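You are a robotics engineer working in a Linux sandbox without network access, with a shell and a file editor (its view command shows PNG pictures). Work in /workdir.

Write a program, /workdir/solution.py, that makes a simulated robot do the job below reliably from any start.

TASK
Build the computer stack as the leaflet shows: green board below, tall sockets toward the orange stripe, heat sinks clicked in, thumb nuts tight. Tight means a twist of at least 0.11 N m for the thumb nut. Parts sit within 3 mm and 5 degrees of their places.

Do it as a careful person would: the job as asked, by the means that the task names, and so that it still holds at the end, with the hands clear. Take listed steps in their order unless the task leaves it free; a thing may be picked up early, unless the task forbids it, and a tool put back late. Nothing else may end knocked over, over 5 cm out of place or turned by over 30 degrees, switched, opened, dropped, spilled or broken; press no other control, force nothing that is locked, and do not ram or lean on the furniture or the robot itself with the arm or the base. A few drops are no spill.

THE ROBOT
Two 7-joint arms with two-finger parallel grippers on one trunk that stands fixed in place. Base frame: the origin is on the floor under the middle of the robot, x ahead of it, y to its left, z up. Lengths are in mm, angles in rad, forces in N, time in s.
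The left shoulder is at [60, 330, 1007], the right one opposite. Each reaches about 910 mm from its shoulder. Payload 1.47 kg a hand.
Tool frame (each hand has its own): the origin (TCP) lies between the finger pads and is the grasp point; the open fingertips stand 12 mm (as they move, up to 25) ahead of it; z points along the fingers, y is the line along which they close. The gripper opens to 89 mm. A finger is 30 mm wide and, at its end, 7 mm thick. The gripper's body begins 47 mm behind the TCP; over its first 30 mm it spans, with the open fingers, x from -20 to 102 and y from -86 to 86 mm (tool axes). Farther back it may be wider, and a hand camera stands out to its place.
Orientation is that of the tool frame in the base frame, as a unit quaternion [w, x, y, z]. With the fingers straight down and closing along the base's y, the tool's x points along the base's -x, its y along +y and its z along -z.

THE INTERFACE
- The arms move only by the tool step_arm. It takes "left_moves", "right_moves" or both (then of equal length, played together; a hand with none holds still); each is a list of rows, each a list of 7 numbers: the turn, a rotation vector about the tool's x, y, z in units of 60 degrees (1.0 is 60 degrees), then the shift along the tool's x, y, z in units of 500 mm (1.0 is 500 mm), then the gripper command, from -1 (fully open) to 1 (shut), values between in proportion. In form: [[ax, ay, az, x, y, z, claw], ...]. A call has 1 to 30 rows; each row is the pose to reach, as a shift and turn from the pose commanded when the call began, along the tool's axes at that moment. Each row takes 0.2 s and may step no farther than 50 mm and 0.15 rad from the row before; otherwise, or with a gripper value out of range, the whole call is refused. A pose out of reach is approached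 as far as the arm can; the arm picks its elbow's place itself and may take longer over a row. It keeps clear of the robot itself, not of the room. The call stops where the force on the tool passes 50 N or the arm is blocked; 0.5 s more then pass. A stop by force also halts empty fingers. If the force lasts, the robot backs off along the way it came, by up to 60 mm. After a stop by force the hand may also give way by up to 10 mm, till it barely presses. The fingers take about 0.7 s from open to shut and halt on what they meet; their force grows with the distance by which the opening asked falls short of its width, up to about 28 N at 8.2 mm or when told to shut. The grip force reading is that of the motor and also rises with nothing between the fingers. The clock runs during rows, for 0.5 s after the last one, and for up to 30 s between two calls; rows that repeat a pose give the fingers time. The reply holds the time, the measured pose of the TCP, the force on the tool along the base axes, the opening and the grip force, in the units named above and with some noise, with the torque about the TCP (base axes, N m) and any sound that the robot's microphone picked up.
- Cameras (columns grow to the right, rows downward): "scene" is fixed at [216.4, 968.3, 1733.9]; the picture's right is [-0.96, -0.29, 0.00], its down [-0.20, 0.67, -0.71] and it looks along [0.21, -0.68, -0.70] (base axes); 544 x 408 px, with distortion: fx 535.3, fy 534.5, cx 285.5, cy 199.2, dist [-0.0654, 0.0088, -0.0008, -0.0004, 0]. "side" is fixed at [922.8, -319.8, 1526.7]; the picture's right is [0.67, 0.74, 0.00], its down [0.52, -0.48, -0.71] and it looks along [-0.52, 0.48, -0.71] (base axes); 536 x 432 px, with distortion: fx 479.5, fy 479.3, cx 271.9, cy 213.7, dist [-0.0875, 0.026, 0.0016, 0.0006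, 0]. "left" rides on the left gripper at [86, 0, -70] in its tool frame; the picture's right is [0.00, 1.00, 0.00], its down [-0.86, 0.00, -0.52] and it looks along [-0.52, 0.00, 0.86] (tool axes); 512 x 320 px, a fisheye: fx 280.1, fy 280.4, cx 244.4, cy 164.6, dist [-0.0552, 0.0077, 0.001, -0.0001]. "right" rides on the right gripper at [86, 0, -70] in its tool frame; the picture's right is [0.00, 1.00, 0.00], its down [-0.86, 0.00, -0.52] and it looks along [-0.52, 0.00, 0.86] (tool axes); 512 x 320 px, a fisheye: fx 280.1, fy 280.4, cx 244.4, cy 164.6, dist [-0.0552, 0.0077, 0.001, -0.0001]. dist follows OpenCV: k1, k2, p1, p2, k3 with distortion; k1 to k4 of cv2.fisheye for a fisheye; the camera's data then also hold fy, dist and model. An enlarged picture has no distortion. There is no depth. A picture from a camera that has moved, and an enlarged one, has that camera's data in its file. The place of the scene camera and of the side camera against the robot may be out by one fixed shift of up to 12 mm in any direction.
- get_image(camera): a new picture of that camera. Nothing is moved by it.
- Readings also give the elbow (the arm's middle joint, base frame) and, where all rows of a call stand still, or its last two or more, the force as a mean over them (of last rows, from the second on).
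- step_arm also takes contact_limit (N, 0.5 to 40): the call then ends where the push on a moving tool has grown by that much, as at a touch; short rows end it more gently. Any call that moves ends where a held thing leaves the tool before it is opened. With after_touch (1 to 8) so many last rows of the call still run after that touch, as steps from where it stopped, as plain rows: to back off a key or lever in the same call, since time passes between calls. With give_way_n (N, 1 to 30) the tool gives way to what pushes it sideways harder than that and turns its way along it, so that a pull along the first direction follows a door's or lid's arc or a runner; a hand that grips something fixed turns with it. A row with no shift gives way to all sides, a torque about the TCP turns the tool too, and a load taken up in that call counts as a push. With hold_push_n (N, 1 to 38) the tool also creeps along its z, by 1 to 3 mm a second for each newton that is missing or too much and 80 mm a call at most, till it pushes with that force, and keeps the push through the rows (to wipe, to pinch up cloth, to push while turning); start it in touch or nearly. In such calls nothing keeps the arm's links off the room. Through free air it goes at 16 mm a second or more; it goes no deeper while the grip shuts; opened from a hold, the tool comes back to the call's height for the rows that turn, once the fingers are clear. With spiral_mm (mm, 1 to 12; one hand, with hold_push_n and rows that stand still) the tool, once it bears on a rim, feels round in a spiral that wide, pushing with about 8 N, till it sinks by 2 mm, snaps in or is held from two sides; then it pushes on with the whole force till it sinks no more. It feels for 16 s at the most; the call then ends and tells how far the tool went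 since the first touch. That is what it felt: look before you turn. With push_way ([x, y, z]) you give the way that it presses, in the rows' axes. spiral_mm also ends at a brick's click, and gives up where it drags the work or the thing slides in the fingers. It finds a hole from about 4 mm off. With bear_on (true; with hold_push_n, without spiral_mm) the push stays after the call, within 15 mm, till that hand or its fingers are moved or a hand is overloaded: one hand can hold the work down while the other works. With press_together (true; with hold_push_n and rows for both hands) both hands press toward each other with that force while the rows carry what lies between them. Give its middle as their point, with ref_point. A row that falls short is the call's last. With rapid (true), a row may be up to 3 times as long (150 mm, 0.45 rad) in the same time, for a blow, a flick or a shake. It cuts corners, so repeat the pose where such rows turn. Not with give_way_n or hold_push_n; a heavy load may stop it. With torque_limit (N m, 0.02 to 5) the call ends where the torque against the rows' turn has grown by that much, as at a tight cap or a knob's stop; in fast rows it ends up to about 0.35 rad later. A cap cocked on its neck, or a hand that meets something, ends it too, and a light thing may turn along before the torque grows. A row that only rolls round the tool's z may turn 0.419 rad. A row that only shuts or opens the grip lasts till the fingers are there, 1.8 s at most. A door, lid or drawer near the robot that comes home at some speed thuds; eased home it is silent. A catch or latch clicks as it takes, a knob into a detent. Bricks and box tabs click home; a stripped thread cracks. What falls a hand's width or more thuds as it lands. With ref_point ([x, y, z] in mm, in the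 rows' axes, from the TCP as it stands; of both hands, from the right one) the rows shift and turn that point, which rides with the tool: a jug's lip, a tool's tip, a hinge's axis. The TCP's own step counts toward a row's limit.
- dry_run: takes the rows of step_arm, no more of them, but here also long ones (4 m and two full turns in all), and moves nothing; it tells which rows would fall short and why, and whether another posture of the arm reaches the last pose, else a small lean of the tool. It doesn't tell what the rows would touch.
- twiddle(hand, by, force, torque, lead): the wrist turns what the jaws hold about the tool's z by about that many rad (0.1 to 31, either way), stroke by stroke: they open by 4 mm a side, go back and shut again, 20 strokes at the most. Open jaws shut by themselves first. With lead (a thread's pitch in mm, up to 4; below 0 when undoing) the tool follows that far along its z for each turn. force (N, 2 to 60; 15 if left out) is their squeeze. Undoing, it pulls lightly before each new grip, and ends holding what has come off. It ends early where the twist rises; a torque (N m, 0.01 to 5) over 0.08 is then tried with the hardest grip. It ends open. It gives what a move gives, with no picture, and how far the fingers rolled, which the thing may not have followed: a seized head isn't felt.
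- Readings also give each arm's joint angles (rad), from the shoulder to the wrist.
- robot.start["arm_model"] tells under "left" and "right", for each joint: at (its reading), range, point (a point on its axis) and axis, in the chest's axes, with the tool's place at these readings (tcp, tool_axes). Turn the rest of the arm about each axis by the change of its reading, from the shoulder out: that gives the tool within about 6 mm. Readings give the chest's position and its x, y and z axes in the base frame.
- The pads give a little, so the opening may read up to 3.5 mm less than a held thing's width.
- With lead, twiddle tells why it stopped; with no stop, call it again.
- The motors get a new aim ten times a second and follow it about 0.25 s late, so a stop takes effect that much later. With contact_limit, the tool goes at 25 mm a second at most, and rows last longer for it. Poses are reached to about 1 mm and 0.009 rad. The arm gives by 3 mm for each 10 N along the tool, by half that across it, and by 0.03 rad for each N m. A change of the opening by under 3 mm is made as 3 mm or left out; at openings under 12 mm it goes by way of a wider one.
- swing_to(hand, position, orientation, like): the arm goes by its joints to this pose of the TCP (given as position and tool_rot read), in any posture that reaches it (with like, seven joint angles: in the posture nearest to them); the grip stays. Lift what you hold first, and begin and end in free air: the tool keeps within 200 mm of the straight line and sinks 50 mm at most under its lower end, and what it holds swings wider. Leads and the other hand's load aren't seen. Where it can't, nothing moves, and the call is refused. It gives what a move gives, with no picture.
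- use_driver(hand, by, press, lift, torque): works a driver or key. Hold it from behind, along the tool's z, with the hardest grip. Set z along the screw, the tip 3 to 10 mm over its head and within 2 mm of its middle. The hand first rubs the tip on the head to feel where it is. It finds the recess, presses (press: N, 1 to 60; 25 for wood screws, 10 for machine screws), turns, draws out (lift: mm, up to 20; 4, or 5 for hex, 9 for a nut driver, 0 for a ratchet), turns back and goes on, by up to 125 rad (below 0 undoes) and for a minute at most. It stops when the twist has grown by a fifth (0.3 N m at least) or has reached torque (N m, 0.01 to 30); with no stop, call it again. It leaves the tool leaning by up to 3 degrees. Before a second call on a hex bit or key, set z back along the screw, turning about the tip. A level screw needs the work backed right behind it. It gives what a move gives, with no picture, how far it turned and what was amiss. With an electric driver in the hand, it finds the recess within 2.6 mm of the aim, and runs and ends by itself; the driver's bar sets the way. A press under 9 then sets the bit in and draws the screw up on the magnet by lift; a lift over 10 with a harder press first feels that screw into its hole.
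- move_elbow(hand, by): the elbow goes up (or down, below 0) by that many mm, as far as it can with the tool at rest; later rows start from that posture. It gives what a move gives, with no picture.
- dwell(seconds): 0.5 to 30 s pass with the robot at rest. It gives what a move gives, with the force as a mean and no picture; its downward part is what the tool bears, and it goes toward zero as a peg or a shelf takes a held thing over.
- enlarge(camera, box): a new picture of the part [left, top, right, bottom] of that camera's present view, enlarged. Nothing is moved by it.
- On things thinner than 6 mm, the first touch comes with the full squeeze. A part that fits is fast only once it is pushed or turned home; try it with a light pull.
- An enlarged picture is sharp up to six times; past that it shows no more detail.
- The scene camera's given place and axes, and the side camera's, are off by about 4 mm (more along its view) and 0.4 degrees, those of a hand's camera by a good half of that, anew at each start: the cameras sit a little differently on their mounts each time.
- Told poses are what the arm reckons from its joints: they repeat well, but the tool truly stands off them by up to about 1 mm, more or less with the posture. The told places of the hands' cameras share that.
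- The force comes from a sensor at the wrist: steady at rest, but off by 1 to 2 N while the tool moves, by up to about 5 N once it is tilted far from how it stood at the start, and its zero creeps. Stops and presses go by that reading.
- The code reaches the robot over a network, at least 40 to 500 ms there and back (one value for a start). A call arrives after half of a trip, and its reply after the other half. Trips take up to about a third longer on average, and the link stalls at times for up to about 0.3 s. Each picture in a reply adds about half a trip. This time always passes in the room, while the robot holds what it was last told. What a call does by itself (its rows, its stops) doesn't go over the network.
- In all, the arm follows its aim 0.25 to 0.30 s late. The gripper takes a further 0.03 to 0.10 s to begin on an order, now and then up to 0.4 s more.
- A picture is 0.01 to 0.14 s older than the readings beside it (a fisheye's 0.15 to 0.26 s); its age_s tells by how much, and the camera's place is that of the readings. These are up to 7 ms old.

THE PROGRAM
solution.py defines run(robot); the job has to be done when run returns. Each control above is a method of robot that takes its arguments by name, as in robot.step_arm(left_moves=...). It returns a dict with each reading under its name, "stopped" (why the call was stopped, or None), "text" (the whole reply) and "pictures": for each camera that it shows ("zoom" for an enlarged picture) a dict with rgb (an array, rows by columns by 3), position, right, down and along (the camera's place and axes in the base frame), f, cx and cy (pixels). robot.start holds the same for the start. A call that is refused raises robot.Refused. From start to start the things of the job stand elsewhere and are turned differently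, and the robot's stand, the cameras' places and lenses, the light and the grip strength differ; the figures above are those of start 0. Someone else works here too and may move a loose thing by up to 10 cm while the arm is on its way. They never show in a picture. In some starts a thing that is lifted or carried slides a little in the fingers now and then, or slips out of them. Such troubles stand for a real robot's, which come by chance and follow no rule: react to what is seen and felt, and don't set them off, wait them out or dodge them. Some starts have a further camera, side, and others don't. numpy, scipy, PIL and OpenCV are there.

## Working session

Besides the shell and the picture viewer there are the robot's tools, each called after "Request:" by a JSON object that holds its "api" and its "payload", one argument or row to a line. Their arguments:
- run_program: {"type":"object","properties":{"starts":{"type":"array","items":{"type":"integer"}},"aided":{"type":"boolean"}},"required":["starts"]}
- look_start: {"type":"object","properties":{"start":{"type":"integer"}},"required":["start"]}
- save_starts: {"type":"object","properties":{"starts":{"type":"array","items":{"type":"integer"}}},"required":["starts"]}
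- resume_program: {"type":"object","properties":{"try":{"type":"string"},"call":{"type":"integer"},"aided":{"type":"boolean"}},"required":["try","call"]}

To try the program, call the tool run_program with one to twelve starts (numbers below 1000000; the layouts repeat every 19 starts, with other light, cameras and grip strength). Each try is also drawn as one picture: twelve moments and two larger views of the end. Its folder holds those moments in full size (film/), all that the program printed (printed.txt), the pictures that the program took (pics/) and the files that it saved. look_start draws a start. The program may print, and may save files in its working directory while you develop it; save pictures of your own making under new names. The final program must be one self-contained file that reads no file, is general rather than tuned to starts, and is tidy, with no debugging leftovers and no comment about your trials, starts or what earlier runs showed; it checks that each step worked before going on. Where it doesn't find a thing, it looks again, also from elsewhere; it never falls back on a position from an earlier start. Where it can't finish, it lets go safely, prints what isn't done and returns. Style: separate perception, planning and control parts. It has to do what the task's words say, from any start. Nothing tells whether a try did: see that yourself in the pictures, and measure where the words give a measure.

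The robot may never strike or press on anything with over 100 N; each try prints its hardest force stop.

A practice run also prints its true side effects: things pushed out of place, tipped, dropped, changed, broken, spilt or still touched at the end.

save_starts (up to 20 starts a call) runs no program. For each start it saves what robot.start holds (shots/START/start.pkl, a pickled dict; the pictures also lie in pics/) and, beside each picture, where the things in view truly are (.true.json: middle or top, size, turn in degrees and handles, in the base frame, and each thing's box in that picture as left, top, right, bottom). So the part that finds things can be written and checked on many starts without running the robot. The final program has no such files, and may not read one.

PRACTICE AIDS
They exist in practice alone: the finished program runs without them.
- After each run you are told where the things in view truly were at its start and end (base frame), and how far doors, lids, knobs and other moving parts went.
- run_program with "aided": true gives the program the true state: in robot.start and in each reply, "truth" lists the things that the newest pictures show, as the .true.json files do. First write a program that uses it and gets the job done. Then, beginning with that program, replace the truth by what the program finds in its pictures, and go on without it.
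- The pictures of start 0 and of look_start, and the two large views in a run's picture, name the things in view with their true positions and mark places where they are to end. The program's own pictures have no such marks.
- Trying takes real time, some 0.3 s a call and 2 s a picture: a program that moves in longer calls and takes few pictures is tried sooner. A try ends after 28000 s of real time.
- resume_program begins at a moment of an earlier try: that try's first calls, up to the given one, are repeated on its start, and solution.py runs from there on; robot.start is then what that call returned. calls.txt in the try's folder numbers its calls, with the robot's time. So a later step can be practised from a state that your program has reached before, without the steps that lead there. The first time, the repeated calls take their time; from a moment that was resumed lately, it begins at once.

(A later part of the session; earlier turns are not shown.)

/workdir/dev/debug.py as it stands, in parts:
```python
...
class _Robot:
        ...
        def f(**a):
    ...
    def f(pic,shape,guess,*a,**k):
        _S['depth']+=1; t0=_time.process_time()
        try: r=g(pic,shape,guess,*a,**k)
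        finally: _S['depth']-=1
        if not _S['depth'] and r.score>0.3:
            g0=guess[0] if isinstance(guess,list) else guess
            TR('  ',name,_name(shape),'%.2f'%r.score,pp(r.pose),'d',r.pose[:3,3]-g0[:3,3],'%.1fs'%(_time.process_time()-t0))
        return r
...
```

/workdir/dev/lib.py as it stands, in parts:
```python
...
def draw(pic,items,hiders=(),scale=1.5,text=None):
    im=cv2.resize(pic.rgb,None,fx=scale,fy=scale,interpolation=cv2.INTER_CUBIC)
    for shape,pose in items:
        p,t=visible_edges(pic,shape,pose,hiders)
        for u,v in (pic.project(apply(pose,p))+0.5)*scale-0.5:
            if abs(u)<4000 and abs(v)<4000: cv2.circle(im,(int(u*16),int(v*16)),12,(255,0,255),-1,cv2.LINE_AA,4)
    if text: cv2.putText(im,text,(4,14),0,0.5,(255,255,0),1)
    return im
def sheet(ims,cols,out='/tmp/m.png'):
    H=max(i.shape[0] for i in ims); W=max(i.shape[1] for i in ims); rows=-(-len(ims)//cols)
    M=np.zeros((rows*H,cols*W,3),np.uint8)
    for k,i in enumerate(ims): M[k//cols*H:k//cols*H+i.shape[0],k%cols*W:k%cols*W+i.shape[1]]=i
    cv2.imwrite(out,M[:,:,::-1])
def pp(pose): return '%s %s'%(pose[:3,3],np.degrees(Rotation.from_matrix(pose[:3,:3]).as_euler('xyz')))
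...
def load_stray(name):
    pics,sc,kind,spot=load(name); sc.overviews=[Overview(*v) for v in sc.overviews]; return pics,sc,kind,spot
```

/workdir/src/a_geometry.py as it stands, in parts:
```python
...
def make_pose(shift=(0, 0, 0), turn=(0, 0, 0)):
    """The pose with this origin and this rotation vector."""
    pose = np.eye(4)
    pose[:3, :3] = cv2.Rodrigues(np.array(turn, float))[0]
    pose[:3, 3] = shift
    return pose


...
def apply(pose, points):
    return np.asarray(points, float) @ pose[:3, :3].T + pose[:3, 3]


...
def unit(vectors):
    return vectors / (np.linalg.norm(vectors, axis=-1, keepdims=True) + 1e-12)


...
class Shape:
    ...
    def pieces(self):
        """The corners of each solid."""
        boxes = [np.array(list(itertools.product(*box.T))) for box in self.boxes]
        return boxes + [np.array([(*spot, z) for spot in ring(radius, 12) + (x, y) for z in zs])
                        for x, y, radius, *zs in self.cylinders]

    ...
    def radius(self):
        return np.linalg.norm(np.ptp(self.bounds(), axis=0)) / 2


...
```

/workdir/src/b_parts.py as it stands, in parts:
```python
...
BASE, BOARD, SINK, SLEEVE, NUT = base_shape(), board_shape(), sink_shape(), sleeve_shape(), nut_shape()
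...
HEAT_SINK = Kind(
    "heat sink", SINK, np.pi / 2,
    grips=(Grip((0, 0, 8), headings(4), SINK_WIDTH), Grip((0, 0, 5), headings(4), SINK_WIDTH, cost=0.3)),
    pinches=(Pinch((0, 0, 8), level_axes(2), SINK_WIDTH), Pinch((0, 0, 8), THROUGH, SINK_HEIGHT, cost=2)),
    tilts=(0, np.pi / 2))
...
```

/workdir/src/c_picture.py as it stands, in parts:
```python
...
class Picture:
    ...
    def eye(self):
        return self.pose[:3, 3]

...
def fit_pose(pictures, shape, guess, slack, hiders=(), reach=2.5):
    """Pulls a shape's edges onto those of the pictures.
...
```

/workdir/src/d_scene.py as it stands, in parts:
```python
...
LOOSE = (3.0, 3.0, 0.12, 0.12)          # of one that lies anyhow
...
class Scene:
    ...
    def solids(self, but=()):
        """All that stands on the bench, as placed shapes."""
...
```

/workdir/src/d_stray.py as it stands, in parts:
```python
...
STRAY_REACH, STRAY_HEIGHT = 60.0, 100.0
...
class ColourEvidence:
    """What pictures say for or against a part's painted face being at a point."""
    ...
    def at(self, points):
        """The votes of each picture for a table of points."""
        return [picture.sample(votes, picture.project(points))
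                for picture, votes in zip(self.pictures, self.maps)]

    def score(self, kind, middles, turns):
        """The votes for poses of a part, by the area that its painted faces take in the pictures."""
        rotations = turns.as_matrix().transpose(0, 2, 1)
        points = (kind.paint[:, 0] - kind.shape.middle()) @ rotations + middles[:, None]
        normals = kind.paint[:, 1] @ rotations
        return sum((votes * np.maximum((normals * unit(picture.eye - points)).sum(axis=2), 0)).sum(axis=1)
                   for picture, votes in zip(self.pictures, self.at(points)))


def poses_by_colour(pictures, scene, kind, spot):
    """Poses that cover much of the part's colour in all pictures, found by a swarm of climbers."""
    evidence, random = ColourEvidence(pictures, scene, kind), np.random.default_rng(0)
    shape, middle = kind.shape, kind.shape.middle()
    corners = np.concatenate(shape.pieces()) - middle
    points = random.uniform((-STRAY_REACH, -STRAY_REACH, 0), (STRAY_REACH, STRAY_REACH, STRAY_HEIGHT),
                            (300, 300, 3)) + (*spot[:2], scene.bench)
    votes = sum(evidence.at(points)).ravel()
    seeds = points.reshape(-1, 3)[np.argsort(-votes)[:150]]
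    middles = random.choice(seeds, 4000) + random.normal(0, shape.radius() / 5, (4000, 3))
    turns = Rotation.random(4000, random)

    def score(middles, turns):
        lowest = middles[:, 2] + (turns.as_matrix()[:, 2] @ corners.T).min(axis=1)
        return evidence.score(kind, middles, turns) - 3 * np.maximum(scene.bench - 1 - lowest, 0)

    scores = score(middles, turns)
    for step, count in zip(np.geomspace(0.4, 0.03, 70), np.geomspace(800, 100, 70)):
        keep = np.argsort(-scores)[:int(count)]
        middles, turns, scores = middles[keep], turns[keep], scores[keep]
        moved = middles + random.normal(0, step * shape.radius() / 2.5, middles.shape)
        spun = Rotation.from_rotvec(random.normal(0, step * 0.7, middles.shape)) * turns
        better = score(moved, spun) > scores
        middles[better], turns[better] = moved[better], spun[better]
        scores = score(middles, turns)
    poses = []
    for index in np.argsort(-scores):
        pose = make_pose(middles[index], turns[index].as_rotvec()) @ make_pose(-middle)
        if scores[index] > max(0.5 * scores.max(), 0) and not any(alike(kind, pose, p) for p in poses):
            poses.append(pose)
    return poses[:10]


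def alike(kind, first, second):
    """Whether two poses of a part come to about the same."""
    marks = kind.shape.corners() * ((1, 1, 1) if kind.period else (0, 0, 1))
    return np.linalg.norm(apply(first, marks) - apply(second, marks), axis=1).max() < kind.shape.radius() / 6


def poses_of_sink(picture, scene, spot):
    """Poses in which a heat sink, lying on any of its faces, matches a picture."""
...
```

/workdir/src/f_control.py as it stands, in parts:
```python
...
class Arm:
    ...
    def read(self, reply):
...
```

Request:
{"api": "run_program", "payload": {
  "starts": [19,20,21,22,28,23]
}}

```text
start 19: the program ran to its end; ended at 1459 s after 1031 calls; force stops 0; side effects: st spacer2 is still touched; picture: runs/026_start19/film.png
truly, at the start (base frame, mm): stack base middle [432.0, 106.0, 772.0], turned 138.0 degrees; green circuit board middle [387.0, 251.0, 765.0], turned -92.0 degrees; purple circuit board middle [487.0, 248.0, 765.0], turned -92.0 degrees; brass sleeve middle [304.0, -46.0, 763.0], turned -80.0 degrees; brass sleeve middle [347.0, -38.0, 763.0], turned -80.0 degrees; brass sleeve middle [390.0, -31.0, 763.0], turned -80.0 degrees; brass sleeve middle [434.0, -23.0, 763.0], turned -80.0 degrees; heat sink middle [512.0, -11.0, 748.0], turned 131.0 degrees; heat sink middle [638.0, 115.0, 748.0], turned -76.0 degrees; thumb nut middle [311.0, -91.0, 760.0], turned 100.0 degrees; thumb nut middle [355.0, -84.0, 760.0], turned 100.0 degrees; thumb nut middle [398.0, -76.0, 760.0], turned 100.0 degrees; thumb nut middle [442.0, -69.0, 760.0], turned 100.0 degrees; board rest middle [437.0, 250.0, 748.0], turned -92.0 degrees; peg holder middle [373.0, -57.0, 748.0], turned -80.0 degrees; folded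 orange t-shirt middle [395.0, 445.0, 771.0], turned -89.0 degrees
truly, at the end (base frame, mm): stack base middle [432.0, 106.0, 772.0], turned 138.0 degrees; green circuit board middle [432.0, 106.0, 770.0], turned 138.0 degrees; purple circuit board middle [487.0, 248.0, 765.0], turned -92.0 degrees; brass sleeve middle [387.0, 114.0, 779.0], turned -66.0 degrees; brass sleeve middle [446.0, 62.0, 779.0], turned -63.0 degrees; brass sleeve middle [330.0, 458.0, 1039.0], turned -88.0 degrees; brass sleeve middle [478.0, 98.0, 779.0], turned -62.0 degrees; heat sink middle [433.0, 105.0, 773.0], turned 138.0 degrees; heat sink middle [638.0, 115.0, 748.0], turned -76.0 degrees; thumb nut middle [311.0, -91.0, 760.0], turned 100.0 degrees; thumb nut middle [355.0, -84.0, 760.0], turned 100.0 degrees; thumb nut middle [398.0, -76.0, 760.0], turned 100.0 degrees; thumb nut middle [442.0, -69.0, 760.0], turned 100.0 degrees; folded orange t-shirt middle [395.0, 445.0, 771.0], turned -89.0 degrees; folded orange t-shirt middle [405.0, 450.0, 750.0], turned -91.0 degrees; board rest middle [437.0, 250.0, 748.0], turned -92.0 degrees
lower heat sink: DEV way 1
sleeve 3: DEV lift 2
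sleeve 4: the sleeve is not where it was
sleeve 4: the part cannot be brought there as it is held
sleeve 4: the part cannot be brought there as it is held
sleeve 4: the part cannot be brought there as it is held
sleeve 4: the part cannot be brought there as it is held
sleeve 4: the part cannot be brought there as it is held
sleeve 4: the part cannot be brought there as it is held
letting go: the part cannot be brought there as it is held
letting go: the part cannot be brought there as it is held
letting go: the part cannot be brought there as it is held
Not done: sleeve 4, purple board, upper heat sink, thumb nut 1, thumb nut 2, thumb nut 3, thumb nut 4
elbow 1136.0

start 20: the program ran to its end; ended at 941 s after 588 calls; force stops 0; side effects: none; picture: runs/026_start20/film.png
truly, at the start (base frame, mm): stack base middle [538.0, 2.0, 772.0], turned -122.0 degrees; green circuit board middle [388.0, 172.0, 765.0], turned -89.0 degrees; purple circuit board middle [488.0, 174.0, 765.0], turned -89.0 degrees; brass sleeve middle [442.0, -144.0, 763.0], turned -93.0 degrees; brass sleeve middle [486.0, -147.0, 763.0], turned -93.0 degrees; brass sleeve middle [530.0, -149.0, 763.0], turned -93.0 degrees; brass sleeve middle [574.0, -152.0, 763.0], turned -93.0 degrees; heat sink middle [403.0, 19.0, 748.0], turned 163.0 degrees; heat sink middle [632.0, -146.0, 748.0], turned -18.0 degrees; thumb nut middle [439.0, -190.0, 760.0], turned 87.0 degrees; thumb nut middle [483.0, -193.0, 760.0], turned 87.0 degrees; thumb nut middle [527.0, -195.0, 760.0], turned 87.0 degrees; thumb nut middle [571.0, -198.0, 760.0], turned 87.0 degrees; board rest middle [438.0, 174.0, 748.0], turned -89.0 degrees; folded orange t-shirt middle [445.0, 345.0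, 771.0], turned -89.0 degrees; folded orange t-shirt middle [455.0, 350.0, 750.0], turned -91.0 degrees
truly, at the end (base frame, mm): stack base middle [538.0, 2.0, 772.0], turned -122.0 degrees; green circuit board middle [454.0, 89.0, 764.0], turned -91.0 degrees; purple circuit board middle [488.0, 174.0, 765.0], turned -89.0 degrees; brass sleeve middle [442.0, -144.0, 763.0], turned -93.0 degrees; brass sleeve middle [486.0, -147.0, 763.0], turned -93.0 degrees; brass sleeve middle [530.0, -149.0, 763.0], turned -93.0 degrees; brass sleeve middle [574.0, -152.0, 763.0], turned -93.0 degrees; heat sink middle [403.0, 19.0, 748.0], turned 163.0 degrees; heat sink middle [632.0, -146.0, 748.0], turned -18.0 degrees; thumb nut middle [439.0, -190.0, 760.0], turned 87.0 degrees; thumb nut middle [483.0, -193.0, 760.0], turned 87.0 degrees; thumb nut middle [527.0, -195.0, 760.0], turned 87.0 degrees; thumb nut middle [571.0, -198.0, 760.0], turned 87.0 degrees; folded orange t-shirt middle [445.0, 345.0, 771.0], turned -89.0 degrees; folded orange t-shirt middle [455.0, 350.0, 750.0], turned -91.0 degrees; orange t-shirt middle [427.0, 636.0, 766.0], its own corners (two of the hem, then the upper outer ends) [[410.0, 644.0, 741.0], [444.0, 586.0, 741.0], [466.0, 549.0, 745.0], [361.0, 709.0, 741.0]], the middle of its top edge [428.0, 521.0, 741.0], 24% lying open
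green board: DEV way 2
green board: no green board can be taken
green board: no green board can be taken
green board: no green board can be taken
green board: no green board can be taken
green board: no green board can be taken
green board: no green board can be taken
Not done: green board, lower heat sink, sleeve 1, sleeve 2, sleeve 3, sleeve 4, purple board, upper heat sink, thumb nut 1, thumb nut 2, thumb nut 3, thumb nut 4
elbow 1190.9

start 21: the program ran to its end; ended at 790 s after 513 calls; force stops 0; side effects: none; picture: runs/026_start21/film.png
truly, at the start (base frame, mm): stack base middle [456.0, 59.0, 772.0], turned -21.0 degrees; green circuit board middle [329.0, 207.0, 765.0], turned -88.0 degrees; purple circuit board middle [429.0, 210.0, 765.0], turned -88.0 degrees; brass sleeve middle [284.0, -91.0, 763.0], turned -91.0 degrees; brass sleeve middle [328.0, -92.0, 763.0], turned -91.0 degrees; brass sleeve middle [372.0, -93.0, 763.0], turned -91.0 degrees; brass sleeve middle [416.0, -94.0, 763.0], turned -91.0 degrees; heat sink middle [526.0, -97.0, 748.0], turned -88.0 degrees; heat sink middle [525.0, -147.0, 748.0], turned -136.0 degrees; thumb nut middle [283.0, -137.0, 760.0], turned 89.0 degrees; thumb nut middle [327.0, -138.0, 760.0], turned 89.0 degrees; thumb nut middle [371.0, -139.0, 760.0], turned 89.0 degrees; thumb nut middle [415.0, -140.0, 760.0], turned 89.0 degrees; board rest middle [379.0, 209.0, 748.0], turned -88.0 degrees; peg holder middle [350.0, -116.0, 748.0], turned -91.0 degrees; stack leaflet middle [739.0, 132.0, 873.0], turned -97.0 degrees
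truly, at the end (base frame, mm): stack base middle [456.0, 59.0, 772.0], turned -21.0 degrees; green circuit board middle [457.0, 57.0, 770.0], turned -21.0 degrees; purple circuit board middle [429.0, 210.0, 765.0], turned -88.0 degrees; brass sleeve middle [428.0, 94.0, 779.0], turned -46.0 degrees; brass sleeve middle [501.0, 66.0, 779.0], turned -46.0 degrees; brass sleeve middle [412.0, 50.0, 779.0], turned -75.0 degrees; brass sleeve middle [302.0, 66.0, 755.0], turned -92.0 degrees; heat sink middle [561.0, -27.0, 748.0], turned -91.0 degrees; heat sink middle [457.0, 57.0, 773.0], turned -111.0 degrees; thumb nut middle [283.0, -137.0, 760.0], turned 89.0 degrees; thumb nut middle [327.0, -138.0, 760.0], turned 89.0 degrees; thumb nut middle [371.0, -139.0, 760.0], turned 89.0 degrees; thumb nut middle [415.0, -139.0, 760.0], turned 89.0 degrees; folded orange t-shirt middle [345.0, 395.0, 771.0], turned -89.0 degrees; folded orange t-shirt middle [355.0, 399.0, 750.0], turned -91.0 degrees; orange t-shirt middle [327.0, 686.0, 766.0], its own corners (two of the hem, then the upper outer ends) [[310.0, 694.0, 741.0], [344.0, 636.0, 741.0], [366.0, 599.0, 745.0], [261.0, 759.0, 741.0]], the middle of its top edge [328.0, 571.0, 741.0], 24% lying open
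lower heat sink: the heat sink is not where it was
lower heat sink: DEV way 1
sleeve 1: DEV lift 0
sleeve 4: the sleeve 4 does not go in
sleeve 4: the arm does not get there
sleeve 4: the arm does not get there
sleeve 4: the arm does not get there
sleeve 4: the arm does not get there
sleeve 4: the arm does not get there
sleeve 4: the arm does not get there
letting go: the arm does not get there
letting go: the arm does not get there
letting go: the arm does not get there
Not done: sleeve 4, purple board, upper heat sink, thumb nut 1, thumb nut 2, thumb nut 3, thumb nut 4
elbow 1126.0

start 22: the program ran to its end; ended at 1909 s after 978 calls; force stops 0; side effects: none; picture: runs/026_start22/film.png
truly, at the start (base frame, mm): stack base middle [435.0, 144.0, 772.0], turned -87.0 degrees; green circuit board middle [351.0, 273.0, 765.0], turned -83.0 degrees; purple circuit board middle [450.0, 285.0, 765.0], turned -83.0 degrees; brass sleeve middle [445.0, -1.0, 763.0], turned -84.0 degrees; brass sleeve middle [489.0, 4.0, 763.0], turned -84.0 degrees; brass sleeve middle [533.0, 9.0, 763.0], turned -84.0 degrees; brass sleeve middle [577.0, 14.0, 763.0], turned -84.0 degrees; heat sink middle [337.0, 63.0, 748.0], turned 131.0 degrees; heat sink middle [547.0, 90.0, 748.0], turned 127.0 degrees; thumb nut middle [450.0, -46.0, 760.0], turned 96.0 degrees; thumb nut middle [494.0, -41.0, 760.0], turned 96.0 degrees; thumb nut middle [538.0, -36.0, 760.0], turned 96.0 degrees; thumb nut middle [582.0, -32.0, 760.0], turned 96.0 degrees; board rest middle [400.0, 279.0, 748.0], turned -83.0 degrees; peg holder middle [513.0, -16.0, 748.0], turned -84.0 degrees; folded orange t-shirt middle [445.0, 495.0, 771.0], turned -89.0 degrees
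truly, at the end (base frame, mm): stack base middle [435.0, 144.0, 772.0], turned -86.0 degrees; green circuit board middle [436.0, 143.0, 770.0], turned -86.0 degrees; purple circuit board middle [435.0, 143.0, 801.0], turned -86.0 degrees; brass sleeve middle [415.0, 103.0, 779.0], turned -79.0 degrees; brass sleeve middle [456.0, 185.0, 779.0], turned -79.0 degrees; brass sleeve middle [408.0, 181.0, 778.0], turned -116.0 degrees; brass sleeve middle [462.0, 107.0, 779.0], turned -80.0 degrees; heat sink middle [436.0, 144.0, 773.0], turned 94.0 degrees; heat sink middle [435.0, 144.0, 805.0], turned -176.0 degrees; thumb nut middle [414.0, 103.0, 807.0], turned 108.0 degrees; thumb nut middle [456.0, 185.0, 807.0], turned 72.0 degrees; thumb nut middle [408.0, 181.0, 807.0], turned -5.0 degrees; thumb nut middle [462.0, 107.0, 807.0], turned 89.0 degrees; folded orange t-shirt middle [445.0, 495.0, 771.0], turned -89.0 degrees; folded orange t-shirt middle [455.0, 499.0, 750.0], turned -91.0 degrees; board rest middle [400.0, 279.0, 748.0], turned -83.0 degrees
sleeve 2: DEV way 0
purple board: DEV way 1
upper heat sink: DEV way 4
thumb nut 1: it turns too hard, or the strokes slip, at about 0.14 N m
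thumb nut 4: DEV way 3
elbow 1036.1

start 28: the program ran to its end; ended at 1894 s after 935 calls; force stops 0; side effects: none; picture: runs/026_start28/film.png
truly, at the start (base frame, mm): stack base middle [597.0, 108.0, 772.0], turned 142.0 degrees; green circuit board middle [752.0, 148.0, 765.0], turned -122.0 degrees; purple circuit board middle [837.0, 94.0, 765.0], turned -122.0 degrees; brass sleeve middle [496.0, 23.0, 763.0], turned -126.0 degrees; brass sleeve middle [531.0, -3.0, 763.0], turned -126.0 degrees; brass sleeve middle [567.0, -29.0, 763.0], turned -126.0 degrees; brass sleeve middle [602.0, -55.0, 763.0], turned -126.0 degrees; heat sink middle [734.0, 37.0, 748.0], turned -102.0 degrees; heat sink middle [755.0, -20.0, 748.0], turned -111.0 degrees; thumb nut middle [468.0, -15.0, 760.0], turned 54.0 degrees; thumb nut middle [504.0, -41.0, 760.0], turned 54.0 degrees; thumb nut middle [540.0, -67.0, 760.0], turned 54.0 degrees; thumb nut middle [575.0, -92.0, 760.0], turned 54.0 degrees; peg holder middle [535.0, -35.0, 748.0], turned -126.0 degrees
truly, at the end (base frame, mm): stack base middle [597.0, 108.0, 772.0], turned 142.0 degrees; green circuit board middle [597.0, 108.0, 770.0], turned 142.0 degrees; purple circuit board middle [597.0, 108.0, 801.0], turned 142.0 degrees; brass sleeve middle [551.0, 112.0, 779.0], turned 89.0 degrees; brass sleeve middle [581.0, 150.0, 779.0], turned -102.0 degrees; brass sleeve middle [642.0, 103.0, 778.0], turned -105.0 degrees; brass sleeve middle [613.0, 64.0, 779.0], turned -105.0 degrees; heat sink middle [598.0, 108.0, 773.0], turned -128.0 degrees; heat sink middle [598.0, 107.0, 805.0], turned -128.0 degrees; thumb nut middle [642.0, 103.0, 807.0], turned -92.0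 degrees; thumb nut middle [581.0, 151.0, 807.0], turned 67.0 degrees; thumb nut middle [613.0, 65.0, 807.0], turned 42.0 degrees; thumb nut middle [551.0, 113.0, 807.0], turned 59.0 degrees
green board: DEV lift 0
lower heat sink: the heat sink is not where it was
lower heat sink: DEV way 0
sleeve 1: DEV way 1
thumb nut 2: DEV way 5
elbow 1093.0

start 23: the program ran to its end; ended at 1353 s after 675 calls; force stops 0; side effects: none; picture: runs/026_start23/film.png
truly, at the start (base frame, mm): stack base middle [601.0, -10.0, 772.0], turned 128.0 degrees; green circuit board middle [646.0, 163.0, 765.0], turned -141.0 degrees; purple circuit board middle [709.0, 85.0, 765.0], turned -141.0 degrees; brass sleeve middle [387.0, 2.0, 763.0], turned -135.0 degrees; brass sleeve middle [418.0, -29.0, 763.0], turned -135.0 degrees; brass sleeve middle [449.0, -60.0, 763.0], turned -135.0 degrees; brass sleeve middle [481.0, -91.0, 763.0], turned -135.0 degrees; heat sink middle [756.0, 28.0, 748.0], turned 51.0 degrees; heat sink middle [653.0, -108.0, 748.0], turned 164.0 degrees; thumb nut middle [355.0, -30.0, 760.0], turned 45.0 degrees; thumb nut middle [386.0, -62.0, 760.0], turned 45.0 degrees; thumb nut middle [417.0, -93.0, 760.0], turned 45.0 degrees; thumb nut middle [448.0, -124.0, 760.0], turned 45.0 degrees; peg holder middle [418.0, -61.0, 748.0], turned -135.0 degrees; board rest middle [678.0, 124.0, 748.0], turned -141.0 degrees; stack leaflet middle [876.0, -179.0, 873.0], turned -119.0 degrees
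truly, at the end (base frame, mm): stack base middle [601.0, -10.0, 772.0], turned 128.0 degrees; green circuit board middle [610.0, 83.0, 760.0], turned 163.0 degrees; purple circuit board middle [470.0, 67.0, 748.0], turned 149.0 degrees; brass sleeve middle [387.0, 2.0, 763.0], turned -135.0 degrees; brass sleeve middle [418.0, -29.0, 763.0], turned -135.0 degrees; brass sleeve middle [449.0, -60.0, 763.0], turned -135.0 degrees; brass sleeve middle [481.0, -91.0, 763.0], turned -135.0 degrees; heat sink middle [756.0, 28.0, 748.0], turned 51.0 degrees; heat sink middle [653.0, -108.0, 748.0], turned 164.0 degrees; thumb nut middle [355.0, -30.0, 760.0], turned 45.0 degrees; thumb nut middle [386.0, -62.0, 760.0], turned 45.0 degrees; thumb nut middle [417.0, -93.0, 760.0], turned 45.0 degrees; thumb nut middle [448.0, -124.0, 760.0], turned 45.0 degrees
green board: DEV way 5
green board: no green board can be taken
green board: no green board can be taken
green board: no green board can be taken
green board: no green board can be taken
green board: no green board can be taken
green board: no green board can be taken
Not done: green board, lower heat sink, sleeve 1, sleeve 2, sleeve 3, sleeve 4, purple board, upper heat sink, thumb nut 1, thumb nut 2, thumb nut 3, thumb nut 4
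elbow 1113.9
```

```bash
cd /workdir && grep -n "> bring sleeve 4\|!! bring\|stray \|< next_tr\|< redirect" runs/026_start19/trace.txt | sed 's/  */ /g' | cut -c1-200 | tail -32
```

```text
754: 647 915.8 < next_transfer L cost 22.9 tip (0, 0, 15) at [612.48 229.62 768.64][176.25 -0. -15.12] -> 
761: 652 927.6 !! bring the sleeve is not where it was
810: 706 988.4 > find_stray sleeve 
817: 716 1004.6 stray sleeve [613.5 232.1 756.32] [559.44 188.94 747.17][ -89.72 -16.89 -104.23] 1.2s
820: 716 1004.6 > bring sleeve 4
822: 716 1004.6 < next_transfer L cost 22.3 tip (0, 0, 24) at [574.15 185.96 768.57][178.11 -0. -14.16] -> 
835: 725 1023.2 < redirect L cost 23.2 tip (0, 0, 0) at [574.6 185.7 784.2][178.02 0.1 -14.14] -> [560.78 25.68 767.81][180. 0.42 -45.37]
879: 779 1090.2 > find_stray sleeve 
886: 789 1107.5 stray sleeve [560.17 25.52 756.32] [549.39 36.05 746.9 ][90.47 36.08 45.32] 1.4s
888: 789 1107.5 < next_transfer L cost 24.8 tip (0, 0, 15) at [566.46 31.72 767.55][-179.62 0. 45.04] -> 
903: 800 1130.4 < redirect L cost 24.1 tip (0, 0, 0) at [566.5 32. 782.3][-179.49 0.04 44.92] -> [628.04 230.29 767.08][179.57 0.01 36.93]
946: 856 1198.7 > find_stray sleeve 
953: 866 1215.2 stray sleeve [628.24 230.18 756.32] [630.4 212.37 747.08][-89.98 -20.03 37.21] 1.2s
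955: 866 1215.2 < next_transfer L cost 23.0 tip (0, 0, 24) at [619.84 223.18 768.3 ][-174.97 0. -52.78] -> 
967: 874 1231.7 < redirect L cost 23.1 tip (0, 0, 0) at [620.3 222.9 784.2][-174.98 -0.32 -52.89] -> [541.22 7.5 767.9 ][180. 0.1 -45.14]
1012: 927 1301.6 > find_stray sleeve 
1021: 939 1321.3 stray sleeve [541.43 7.87 756.32] [529.98 17.1 746.83][ -70.34 -89.61 -154.49] 1.5s
1023: 939 1321.3 < next_transfer L cost 22.8 tip (0, 0, 24) at [553.29 -6.26 768.18][-179.63 0. -44.83] -> 
1037: 949 1341.2 < redirect L cost 24.1 tip (0, 0, 0) at [553.4 -6.8 784.5][-179.32 0.16 -44.92] -> [629. 210.51 767.69][180. 0.62 -59.89]
1081:1005 1411.6 > find_stray sleeve 
1088:1015 1428.2 stray sleeve [629.09 210.22 756.32] [627.49 213.1 746.71][-89.1 81.06 30.8 ] 1.5s
1090:1015 1428.2 < next_transfer L cost 24.7 tip (0, 0, 15) at [612.24 221.57 767.5 ][-179.86 -0. 29.91] -> 
1106:1027 1451.5 < redirect None
1108:1027 1451.5 !! bring the part cannot be brought there as it is held
1113:1027 1451.5 < redirect None
1121:1027 1451.5 < redirect None
1129:1027 1451.5 < redirect None
1137:1027 1451.5 < redirect None
1145:1027 1451.5 < redirect None
1152:1027 1451.5 < redirect None
1158:1027 1451.5 < redirect None
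1164:1027 1451.5 < redirect None
```

View /workdir/runs/026_start20/film.png

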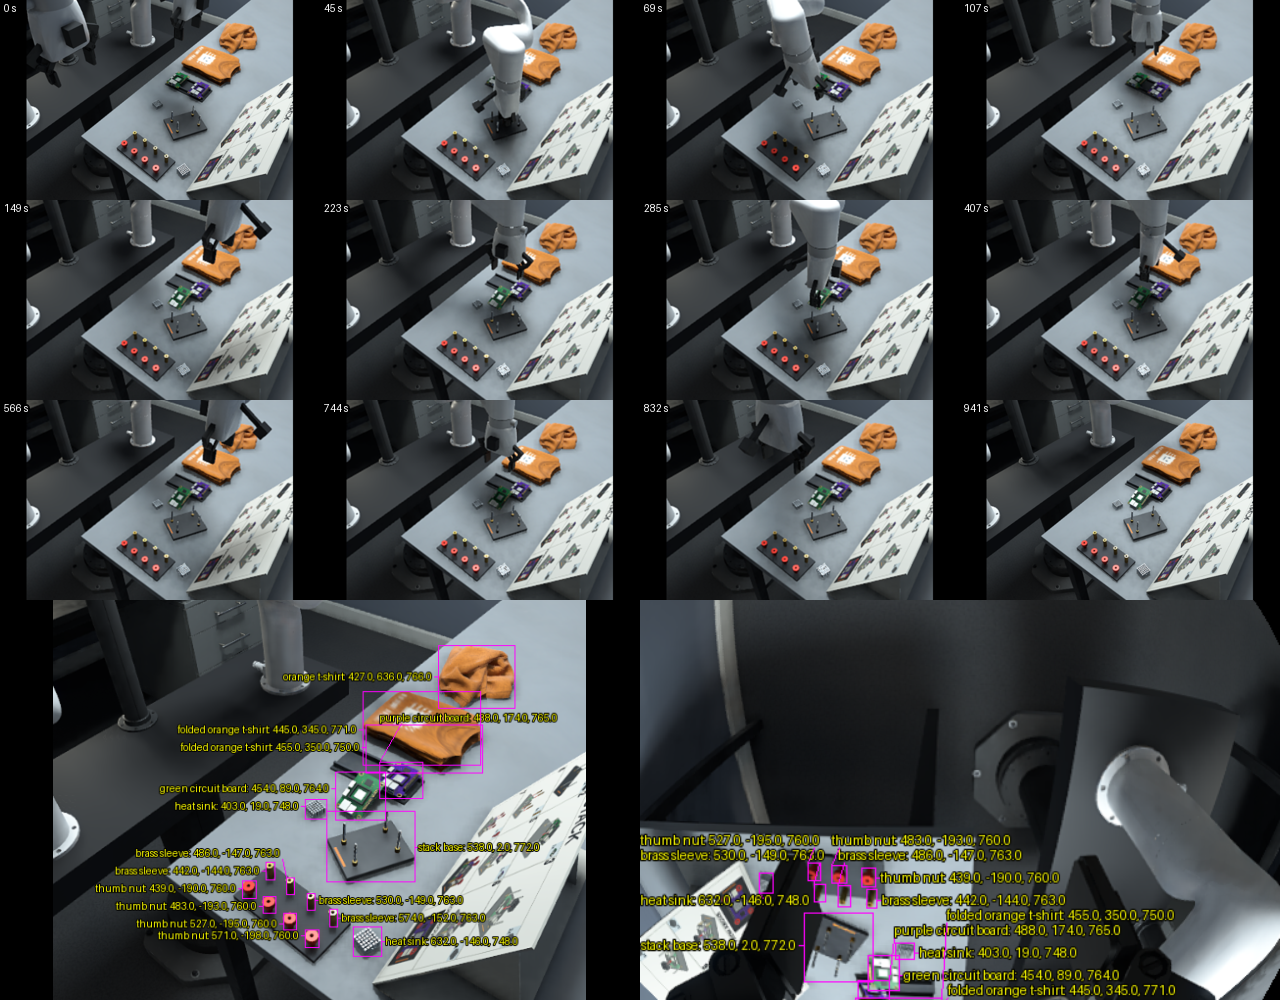

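```bash
cd /workdir && for r in 026_start20 026_start23 026_start21; do echo $r; grep "!! bring\|stray \|< next_tr\|< redirect\|< survey" runs/$r/trace.txt | sed 's/  */ /g; s/\[ /[/g' | cut -c1-170 | awk -v r=$r '{ if (r!="026_start21" && NR<=12) print; if (r=="026_start21" && $1>380) print }'; done
```

```text
026_start20
 66 100.3 < survey green [388. 173. 758.]; purple [488. 175. 758.]; peg ho [506. -171. 741.]; thumb [439. -190. 749.]; thumb [483. -192. 749.]; thumb [571. -198. 749.]; t
 66 100.3 < next_transfer L cost 0.5 tip (0, 0, -3) at [388.17 173.44 775.54][180. -0. -89.46] -> [537.68 1.61 780.54][180. 0. -121.91]
 80 123.8 !! bring DEV way 2
 143 213.9 < survey purple [488. 174. 758.]; board [440. 173. 741.]; peg ho [506. -171. 741.]; thumb [571. -198. 749.]; thumb [483. -193. 749.]; thumb [527. -195. 749.]; 
 143 213.9 > find_stray green board 
 156 237.0 stray green board [472.3 74.5 755.52] None 5.0s
 165 259.7 stray green board [449.6 102.16 755.52] None 4.8s
 177 285.2 stray green board [537.86 1.4 755.52] None 5.0s
 177 285.2 < next_transfer None
 177 285.2 !! bring no green board can be taken
 229 367.2 < survey purple [488. 174. 758.]; board [438. 173. 741.]; peg ho [506. -171. 741.]; thumb [571. -198. 749.]; thumb [483. -193. 749.]; thumb [439. -190. 749.]; 
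 229 367.2 > find_stray green board 
026_start23
 68 145.2 < survey purple [709. 87. 757.]; peg ho [417. -60. 740.]; thumb [449. -123. 748.]; thumb [418. -92. 748.]; thumb [386. -61. 748.]; thumb [355. -31. 748.]; sleev
 68 145.2 < next_transfer L cost 0.5 tip (0, 0, -3) at [646.37 164.73 775.24][179.91 -0.05 39.43] -> [601.93 -9.06 780.24][180. 0. -51.64]
 80 175.3 !! bring DEV way 5
 131 263.5 < survey board [678. 125. 740.]; peg ho [420. -62. 740.]; thumb [450. -123. 748.]; thumb [418. -93. 748.]; thumb [387. -62. 748.]; thumb [356. -31. 748.]; slee
 131 263.5 > find_stray green board 
 142 284.1 stray green board [621.1 62.5 755.22] [618.16 79.99 755.66][171.89 -13.29 -13.99] 5.1s
 142 284.1 < next_transfer L cost 3.4 tip (0, 0, 1.8) at [709.41 86.93 780.17][179.89 0.06 39.42] -> 
 153 313.8 < redirect L cost 8.5 tip (0, 0, 0) at [709.3 86.8 796.1][-179.78 -0.08 39.73] -> [470.4 67.55 763.3 ][-179.83 0.03 -30.35]
 208 415.9 < survey purple [471. 67. 740.]; board [677. 127. 740.]; peg ho [418. -59. 740.]; thumb [356. -31. 748.]; thumb [387. -62. 748.]; thumb [419. -92. 748.]; thumb
 208 415.9 > find_stray green board 
 218 438.9 stray green board [470.26 68.29 755.22] None 5.1s
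 229 468.2 stray green board [635.01 77.75 755.22] None 4.5s
026_start21
 443 691.9 !! bring the sleeve 4 does not go in
 443 691.9 < redirect L cost 2.5 tip (0, 0, 0) at [481.9 28.6 828.8][-177.18 -2.45 -62.22] -> [301.84 65.97 785.61][-178.54 -6.61 -68.75]
```

```bash
cd /workdir && cat > dev/st.py <<'EOF'
import sys,time
exec(open('/workdir/dev/lib.py').read())
pics,sc,kind,spot=load_stray(sys.argv[1])
t0=time.time()
poses=[pose for picture in pics[:2] for pose in poses_of_sink(picture,sc,spot)] if kind is HEAT_SINK else poses_by_colour(pics,sc,kind,spot)
res=[]
for pose in poses:
    p0=pose
    for reach in (4.,2.):
        fit=fit_pose(pics,kind.shape,pose,LOOSE,sc.solids(),reach); pose=fit.pose
    res.append((fit.score,p0,pose)); print(pp(p0),'->',pp(pose),'%.2f'%fit.score)
res.sort(key=lambda r:-r[0])
sheet([draw(p,[(kind.shape,res[0][2])],sc.solids(),1.0) for p in pics],2)
EOF
python3 dev/st.py runs/026_start20/stray_165.pkl
```

```text
[449.98  95.16 760.23] [174.67 -22.19  87.72] -> [450.75  95.43 760.96] [171.96 -22.73  87.58] 0.35
[449.18  94.85 763.7 ] [168.47 -17.89  92.11] -> [449.87  94.39 763.25] [165.03 -17.9   93.  ] 0.31
[451.42  97.18 761.  ] [176.38   6.87 -93.59] -> [451.45  96.37 760.5 ] [176.09   7.8  -93.63] 0.25
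[450.58  97.39 757.03] [171.46 -15.35  86.38] -> [451.27  96.87 757.6 ] [168.26 -13.97  86.92] 0.32
[451.47  96.45 760.16] [-177.04   -3.4    88.86] -> [451.32  96.17 759.78] [179.65  -7.9   89.73] 0.35
[451.8   93.6  765.23] [-176.17   13.14  -93.4 ] -> [452.45  93.55 765.28] [-176.89   13.64  -93.47] 0.34
[449.97  98.32 759.96] [174.75  -7.09  84.39] -> [450.84  98.09 760.76] [173.21 -11.78  84.78] 0.29
[449.29 101.28 766.27] [167.8  -26.44  91.61] -> [449.52 101.57 764.79] [164.5  -28.11  91.73] 0.28
[450.57  93.2  764.69] [-176.87  -13.89   90.74] -> [450.36  93.63 763.09] [-179.17  -13.91   90.47] 0.27
[457.11  93.83 762.31] [178.37 -22.98  80.05] -> [456.97  93.99 760.84] [178.74 -23.52  80.06] 0.29
```

View /tmp/m.png

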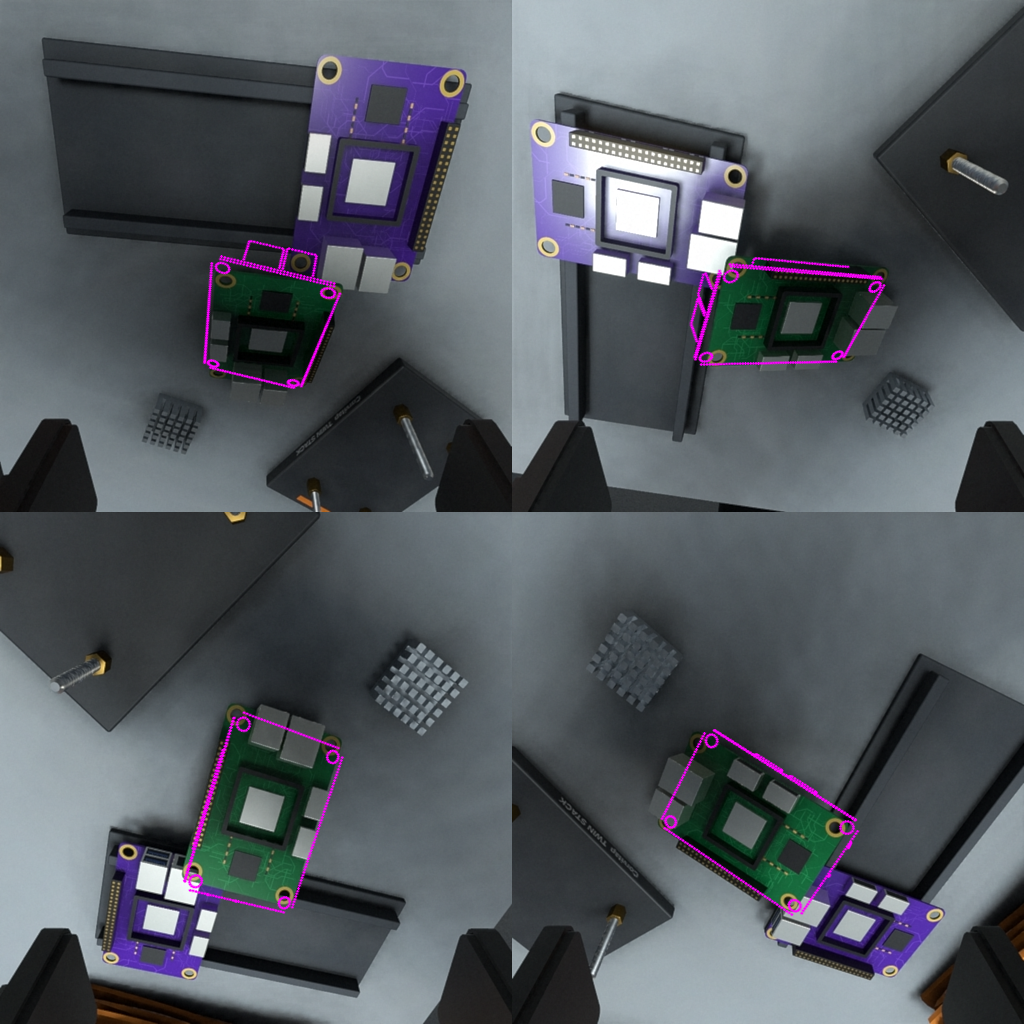

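```bash
cd /workdir && python3 dev/st.py runs/026_start23/stray_229.pkl; cp /tmp/m.png /tmp/m1.png;  python3 dev/st.py runs/026_start23/stray_142.pkl; python3 -c "
import cv2,numpy as np
a,b=cv2.imread('/tmp/m.png'),cv2.imread('/tmp/m1.png'); h=max(a.shape[0],b.shape[0]); f=lambda x:np.pad(x,((0,h-x.shape[0]),(0,0),(0,0))); cv2.imwrite('/tmp/m.png',cv2.resize(np.hstack([f(a),f(b)]),None,fx=.7,fy=.7,interpolation=cv2.INTER_AREA))"
```

```text
[616.82  81.33 754.44] [170.7  -12.88 -13.59] -> [617.36  81.05 755.35] [173.22 -12.23 -16.6 ] 0.42
[615.24  85.07 760.88] [166.12 -10.95 -16.05] -> [614.99  84.51 761.8 ] [165.34 -10.63 -15.08] 0.36
[615.87  83.98 758.21] [176.73  -6.16 -22.09] -> [615.99  83.23 759.11] [176.24  -3.01 -20.83] 0.33
[615.98  83.15 757.32] [163.6   -5.64 -19.13] -> [615.65  82.43 756.78] [161.06  -4.63 -17.77] 0.33
[615.88  84.06 759.85] [-169.78    3.03  155.78] -> [615.28  84.44 759.71] [-170.51    3.91  156.81] 0.30
[614.26  79.02 757.84] [175.65  -6.06 -11.47] -> [613.55  80.02 756.18] [174.35  -7.09 -11.31] 0.31
[623.35  84.39 758.36] [169.61 -11.1  -13.03] -> [622.92  84.01 758.27] [168.54  -8.66 -12.18] 0.27
[614.54  79.64 754.53] [175.71 -13.83 -22.82] -> [612.74  79.49 752.74] [176.24 -14.07 -23.18] 0.31
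[617.91  83.07 756.73] [-176.59    1.48  159.46] -> [616.47  82.52 758.08] [-175.6     5.27  160.49] 0.38
[620.99  83.71 764.25] [172.17 -21.97 -16.19] -> [620.1   82.94 764.61] [171.01 -20.95 -14.56] 0.35
[621.62  83.19 758.15] [168.42  -7.5  -11.68] -> [620.78  83.24 758.06] [168.68  -7.37 -10.52] 0.32
[624.92  78.51 752.68] [171.89  -5.88 -12.87] -> [625.77  78.26 754.47] [169.81  -8.25 -13.61] 0.40
[620.31  77.32 756.91] [173.61 -10.42  -9.79] -> [619.43  78.24 755.8 ] [169.69 -12.71 -11.03] 0.38
[621.75  81.79 759.57] [157.26  -6.23 -15.85] -> [621.23  81.07 759.19] [155.29  -5.42 -15.81] 0.37
[617.99  80.49 751.21] [176.21  -7.95 -19.04] -> [616.56  80.1  751.14] [173.91 -11.04 -16.62] 0.37
[617.36  81.01 752.79] [175.93 -14.79 -12.61] -> [618.16  79.99 755.66] [171.89 -13.29 -13.99] 0.67
[628.12  81.25 762.27] [166.68 -15.07 -14.78] -> [626.93  80.93 761.8 ] [168.73 -14.43 -13.71] 0.33
[622.9   78.88 754.36] [170.62 -17.02 -15.92] -> [621.32  78.91 754.61] [167.97 -13.87 -14.1 ] 0.45
[621.56  81.58 760.24] [-159.46    1.34  163.34] -> [619.71  81.23 759.07] [-156.73    0.81  163.05] 0.34
[621.85  77.69 754.65] [-179.85   -6.38   -6.84] -> [621.84  77.47 753.42] [-178.45   -5.44   -7.45] 0.29
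```

View /tmp/m.png

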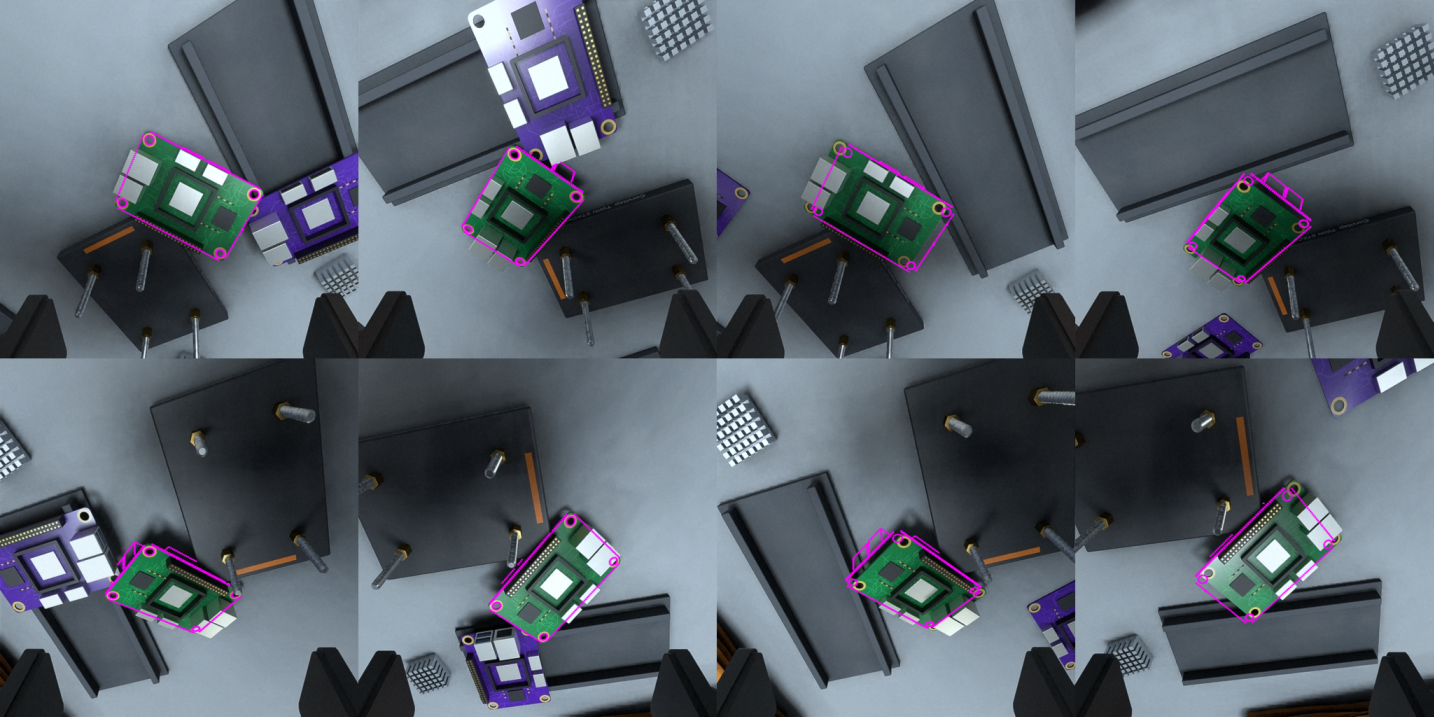

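```bash
cd /workdir && python3 - <<'EOF'
p='src/d_stray.py'; s=open(p).read()
old=s[s.index("    def score(self, kind, middles, turns):"):s.index("def alike(")]
new='''    def score(self, kind, middles, turns):
        """The votes for poses of a part, by the area that its painted faces take in the pictures."""
        rotations = turns.as_matrix().transpose(0, 2, 1)
        points = (kind.paint[:, 0] - kind.paint[:, 0].mean(axis=0)) @ rotations + middles[:, None]
        normals = kind.paint[:, 1] @ rotations
        return sum((votes * np.maximum((normals * unit(picture.eye - points)).sum(axis=2), 0)).sum(axis=1)
                   for picture, votes in zip(self.pictures, self.at(points)))


def poses_by_colour(pictures, scene, kind, spot):
    """Poses that cover much of the part's colour in all pictures, found by a swarm of climbers."""
    evidence, random = ColourEvidence(pictures, scene, kind), np.random.default_rng(0)
    shape, middle = kind.shape, kind.paint[:, 0].mean(axis=0)
    corners = np.concatenate(shape.pieces()) - middle
    points = random.uniform((-STRAY_REACH, -STRAY_REACH, 0), (STRAY_REACH, STRAY_REACH, STRAY_HEIGHT),
                            (300, 300, 3)) + (*spot[:2], scene.bench)
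    votes = sum(evidence.at(points)).ravel()
    seeds = points.reshape(-1, 3)[np.argsort(-votes)[:150]]
    middles = random.choice(seeds, 4000) + random.normal(0, shape.radius() / 5, (4000, 3))
    turns = Rotation.random(4000, random)

    def score(middles, turns):
        lowest = middles[:, 2] + (turns.as_matrix()[:, 2] @ corners.T).min(axis=1)
        return evidence.score(kind, middles, turns) - 3 * np.maximum(scene.bench - 1 - lowest, 0)

    scores = score(middles, turns)
    for step, count in zip(np.geomspace(0.4, 0.02, 120), np.geomspace(800, 60, 120)):
        keep = np.argsort(-scores)[:int(count)]
        middles, turns, scores = middles[keep], turns[keep], scores[keep]
        moved = middles + random.normal(0, step * shape.radius() / 2.5, middles.shape)
        flips = Rotation.from_rotvec(np.pi * np.eye(12, 3)[random.integers(12, size=len(keep))])
        spun = Rotation.from_rotvec(random.normal(0, step * 0.7, middles.shape)) * turns * flips
        trial = score(moved, spun)
        better = trial > scores
        middles[better], turns[better], scores[better] = moved[better], spun[better], trial[better]
    poses = []
    for index in np.argsort(-scores):
        pose = make_pose(middles[index], turns[index].as_rotvec()) @ make_pose(-middle)
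        if scores[index] > max(0.5 * scores.max(), 0) and not any(alike(kind, pose, p) for p in poses):
            poses.append(pose)
    return poses[:10]


'''
s=s.replace(old,new)
open(p,'w').write(s)
EOF
for f in 026_start20/stray_165 026_start20/stray_156 026_start23/stray_229 026_start23/stray_142; do python3 dev/st.py runs/$f.pkl | head -4; echo; done
```

```text
[450.91  95.11 761.82] [170.93 -21.46  86.79] -> [451.22  94.96 760.59] [170.96 -22.49  86.1 ] 0.36
[451.49  96.86 758.86] [177.96  -9.9   88.33] -> [451.24  96.29 759.16] [179.05  -8.93  89.4 ] 0.34
[450.18  94.41 761.43] [-177.79  -19.11   83.08] -> [450.84  93.58 761.2 ] [179.89 -19.82  82.65] 0.32
[457.02  99.3  752.73] [178.9   -6.75  84.34] -> [457.16  99.57 753.87] [178.48  -8.67  83.57] 0.30

[451.1   93.84 763.84] [175.51 -19.55  86.54] -> [451.81  93.13 762.73] [175.97 -20.09  86.  ] 0.34
[449.69  94.26 761.03] [170.91 -15.35  90.83] -> [450.21  94.62 759.87] [166.92 -16.75  91.08] 0.36
[450.16  97.34 759.28] [-178.63   -9.5    90.19] -> [449.91  97.39 758.73] [-178.58   -9.92   90.61] 0.32
[457.46  94.41 760.14] [-172.39  -18.48   84.38] -> [456.96  93.64 757.83] [-173.33  -19.14   84.72] 0.30

[616.39  80.99 753.99] [172.46 -11.03 -16.01] -> [617.36  80.99 755.45] [173.14 -12.27 -16.7 ] 0.43
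[617.65  84.63 760.53] [168.56 -16.22 -16.02] -> [617.36  83.65 761.99] [169.6  -16.44 -14.43] 0.36
[616.29  86.35 756.82] [166.75  -7.28 -11.54] -> [616.85  86.21 755.76] [166.73  -8.64 -10.19] 0.30
[616.21  85.   759.13] [176.02  -6.01 -16.96] -> [616.68  84.06 759.84] [176.11  -6.29 -16.29] 0.29

[622.68  79.81 755.04] [173.19 -12.93 -12.28] -> [622.13  79.59 755.37] [171.71 -10.4  -12.64] 0.40
[622.09  80.82 758.76] [159.45  -6.43 -16.27] -> [620.98  80.51 758.06] [158.7   -6.39 -15.35] 0.40
[624.98  77.77 751.76] [177.37  -7.95 -20.1 ] -> [624.1   77.08 751.12] [174.56  -6.45 -17.97] 0.30
[629.55  81.28 761.68] [-169.65    4.72  168.85] -> [629.13  80.92 760.4 ] [-168.38    4.56  170.09] 0.27
```

```bash
cd /workdir && cat > /tmp/v.py <<'EOF'
exec(open('/workdir/dev/lib.py').read())
pics,sc,kind,spot=load_stray('runs/026_start23/stray_142.pkl')
E=ColourEvidence(pics,sc,kind)
print((kind.paint[:,1,2]>0).sum(),(kind.paint[:,1,2]<0).sum())
down=make_pose((618.16,79.99,755.66),Rotation.from_euler('xyz',[171.89,-13.29,-13.99],degrees=True).as_rotvec())
m=kind.paint[:,0].mean(0)
for f in np.pi*np.eye(4,3):
    p=down@make_pose((0,0,.8))@make_pose(turn=f)@make_pose((0,0,-.8))
    fit=fit_pose(pics,BOARD,p,LOOSE,sc.solids(),2.)
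    print(pp(p),E.score(kind,apply(p,m)[None],Rotation.from_matrix(p[None,:3,:3])),fit.score)
sheet([np.dstack([((x+.5)*170).clip(0,255).astype(np.uint8)]*3)[::2,::2] for x in E.maps],4)
EOF
python3 /tmp/v.py
```

```text
25 77
[618.46  79.68 754.12] [ -8.11 -13.29 -13.99] [25.73] 0.6102610261026102
[618.46  79.68 754.12] [  8.11  13.29 166.01] [52.23] 0.8872249388753056
[618.16  79.99 755.66] [-171.89   13.29  166.01] [95.55] 0.6872556684910086
[618.16  79.99 755.66] [171.89 -13.29 -13.99] [95.55] 0.6694277108433735
```

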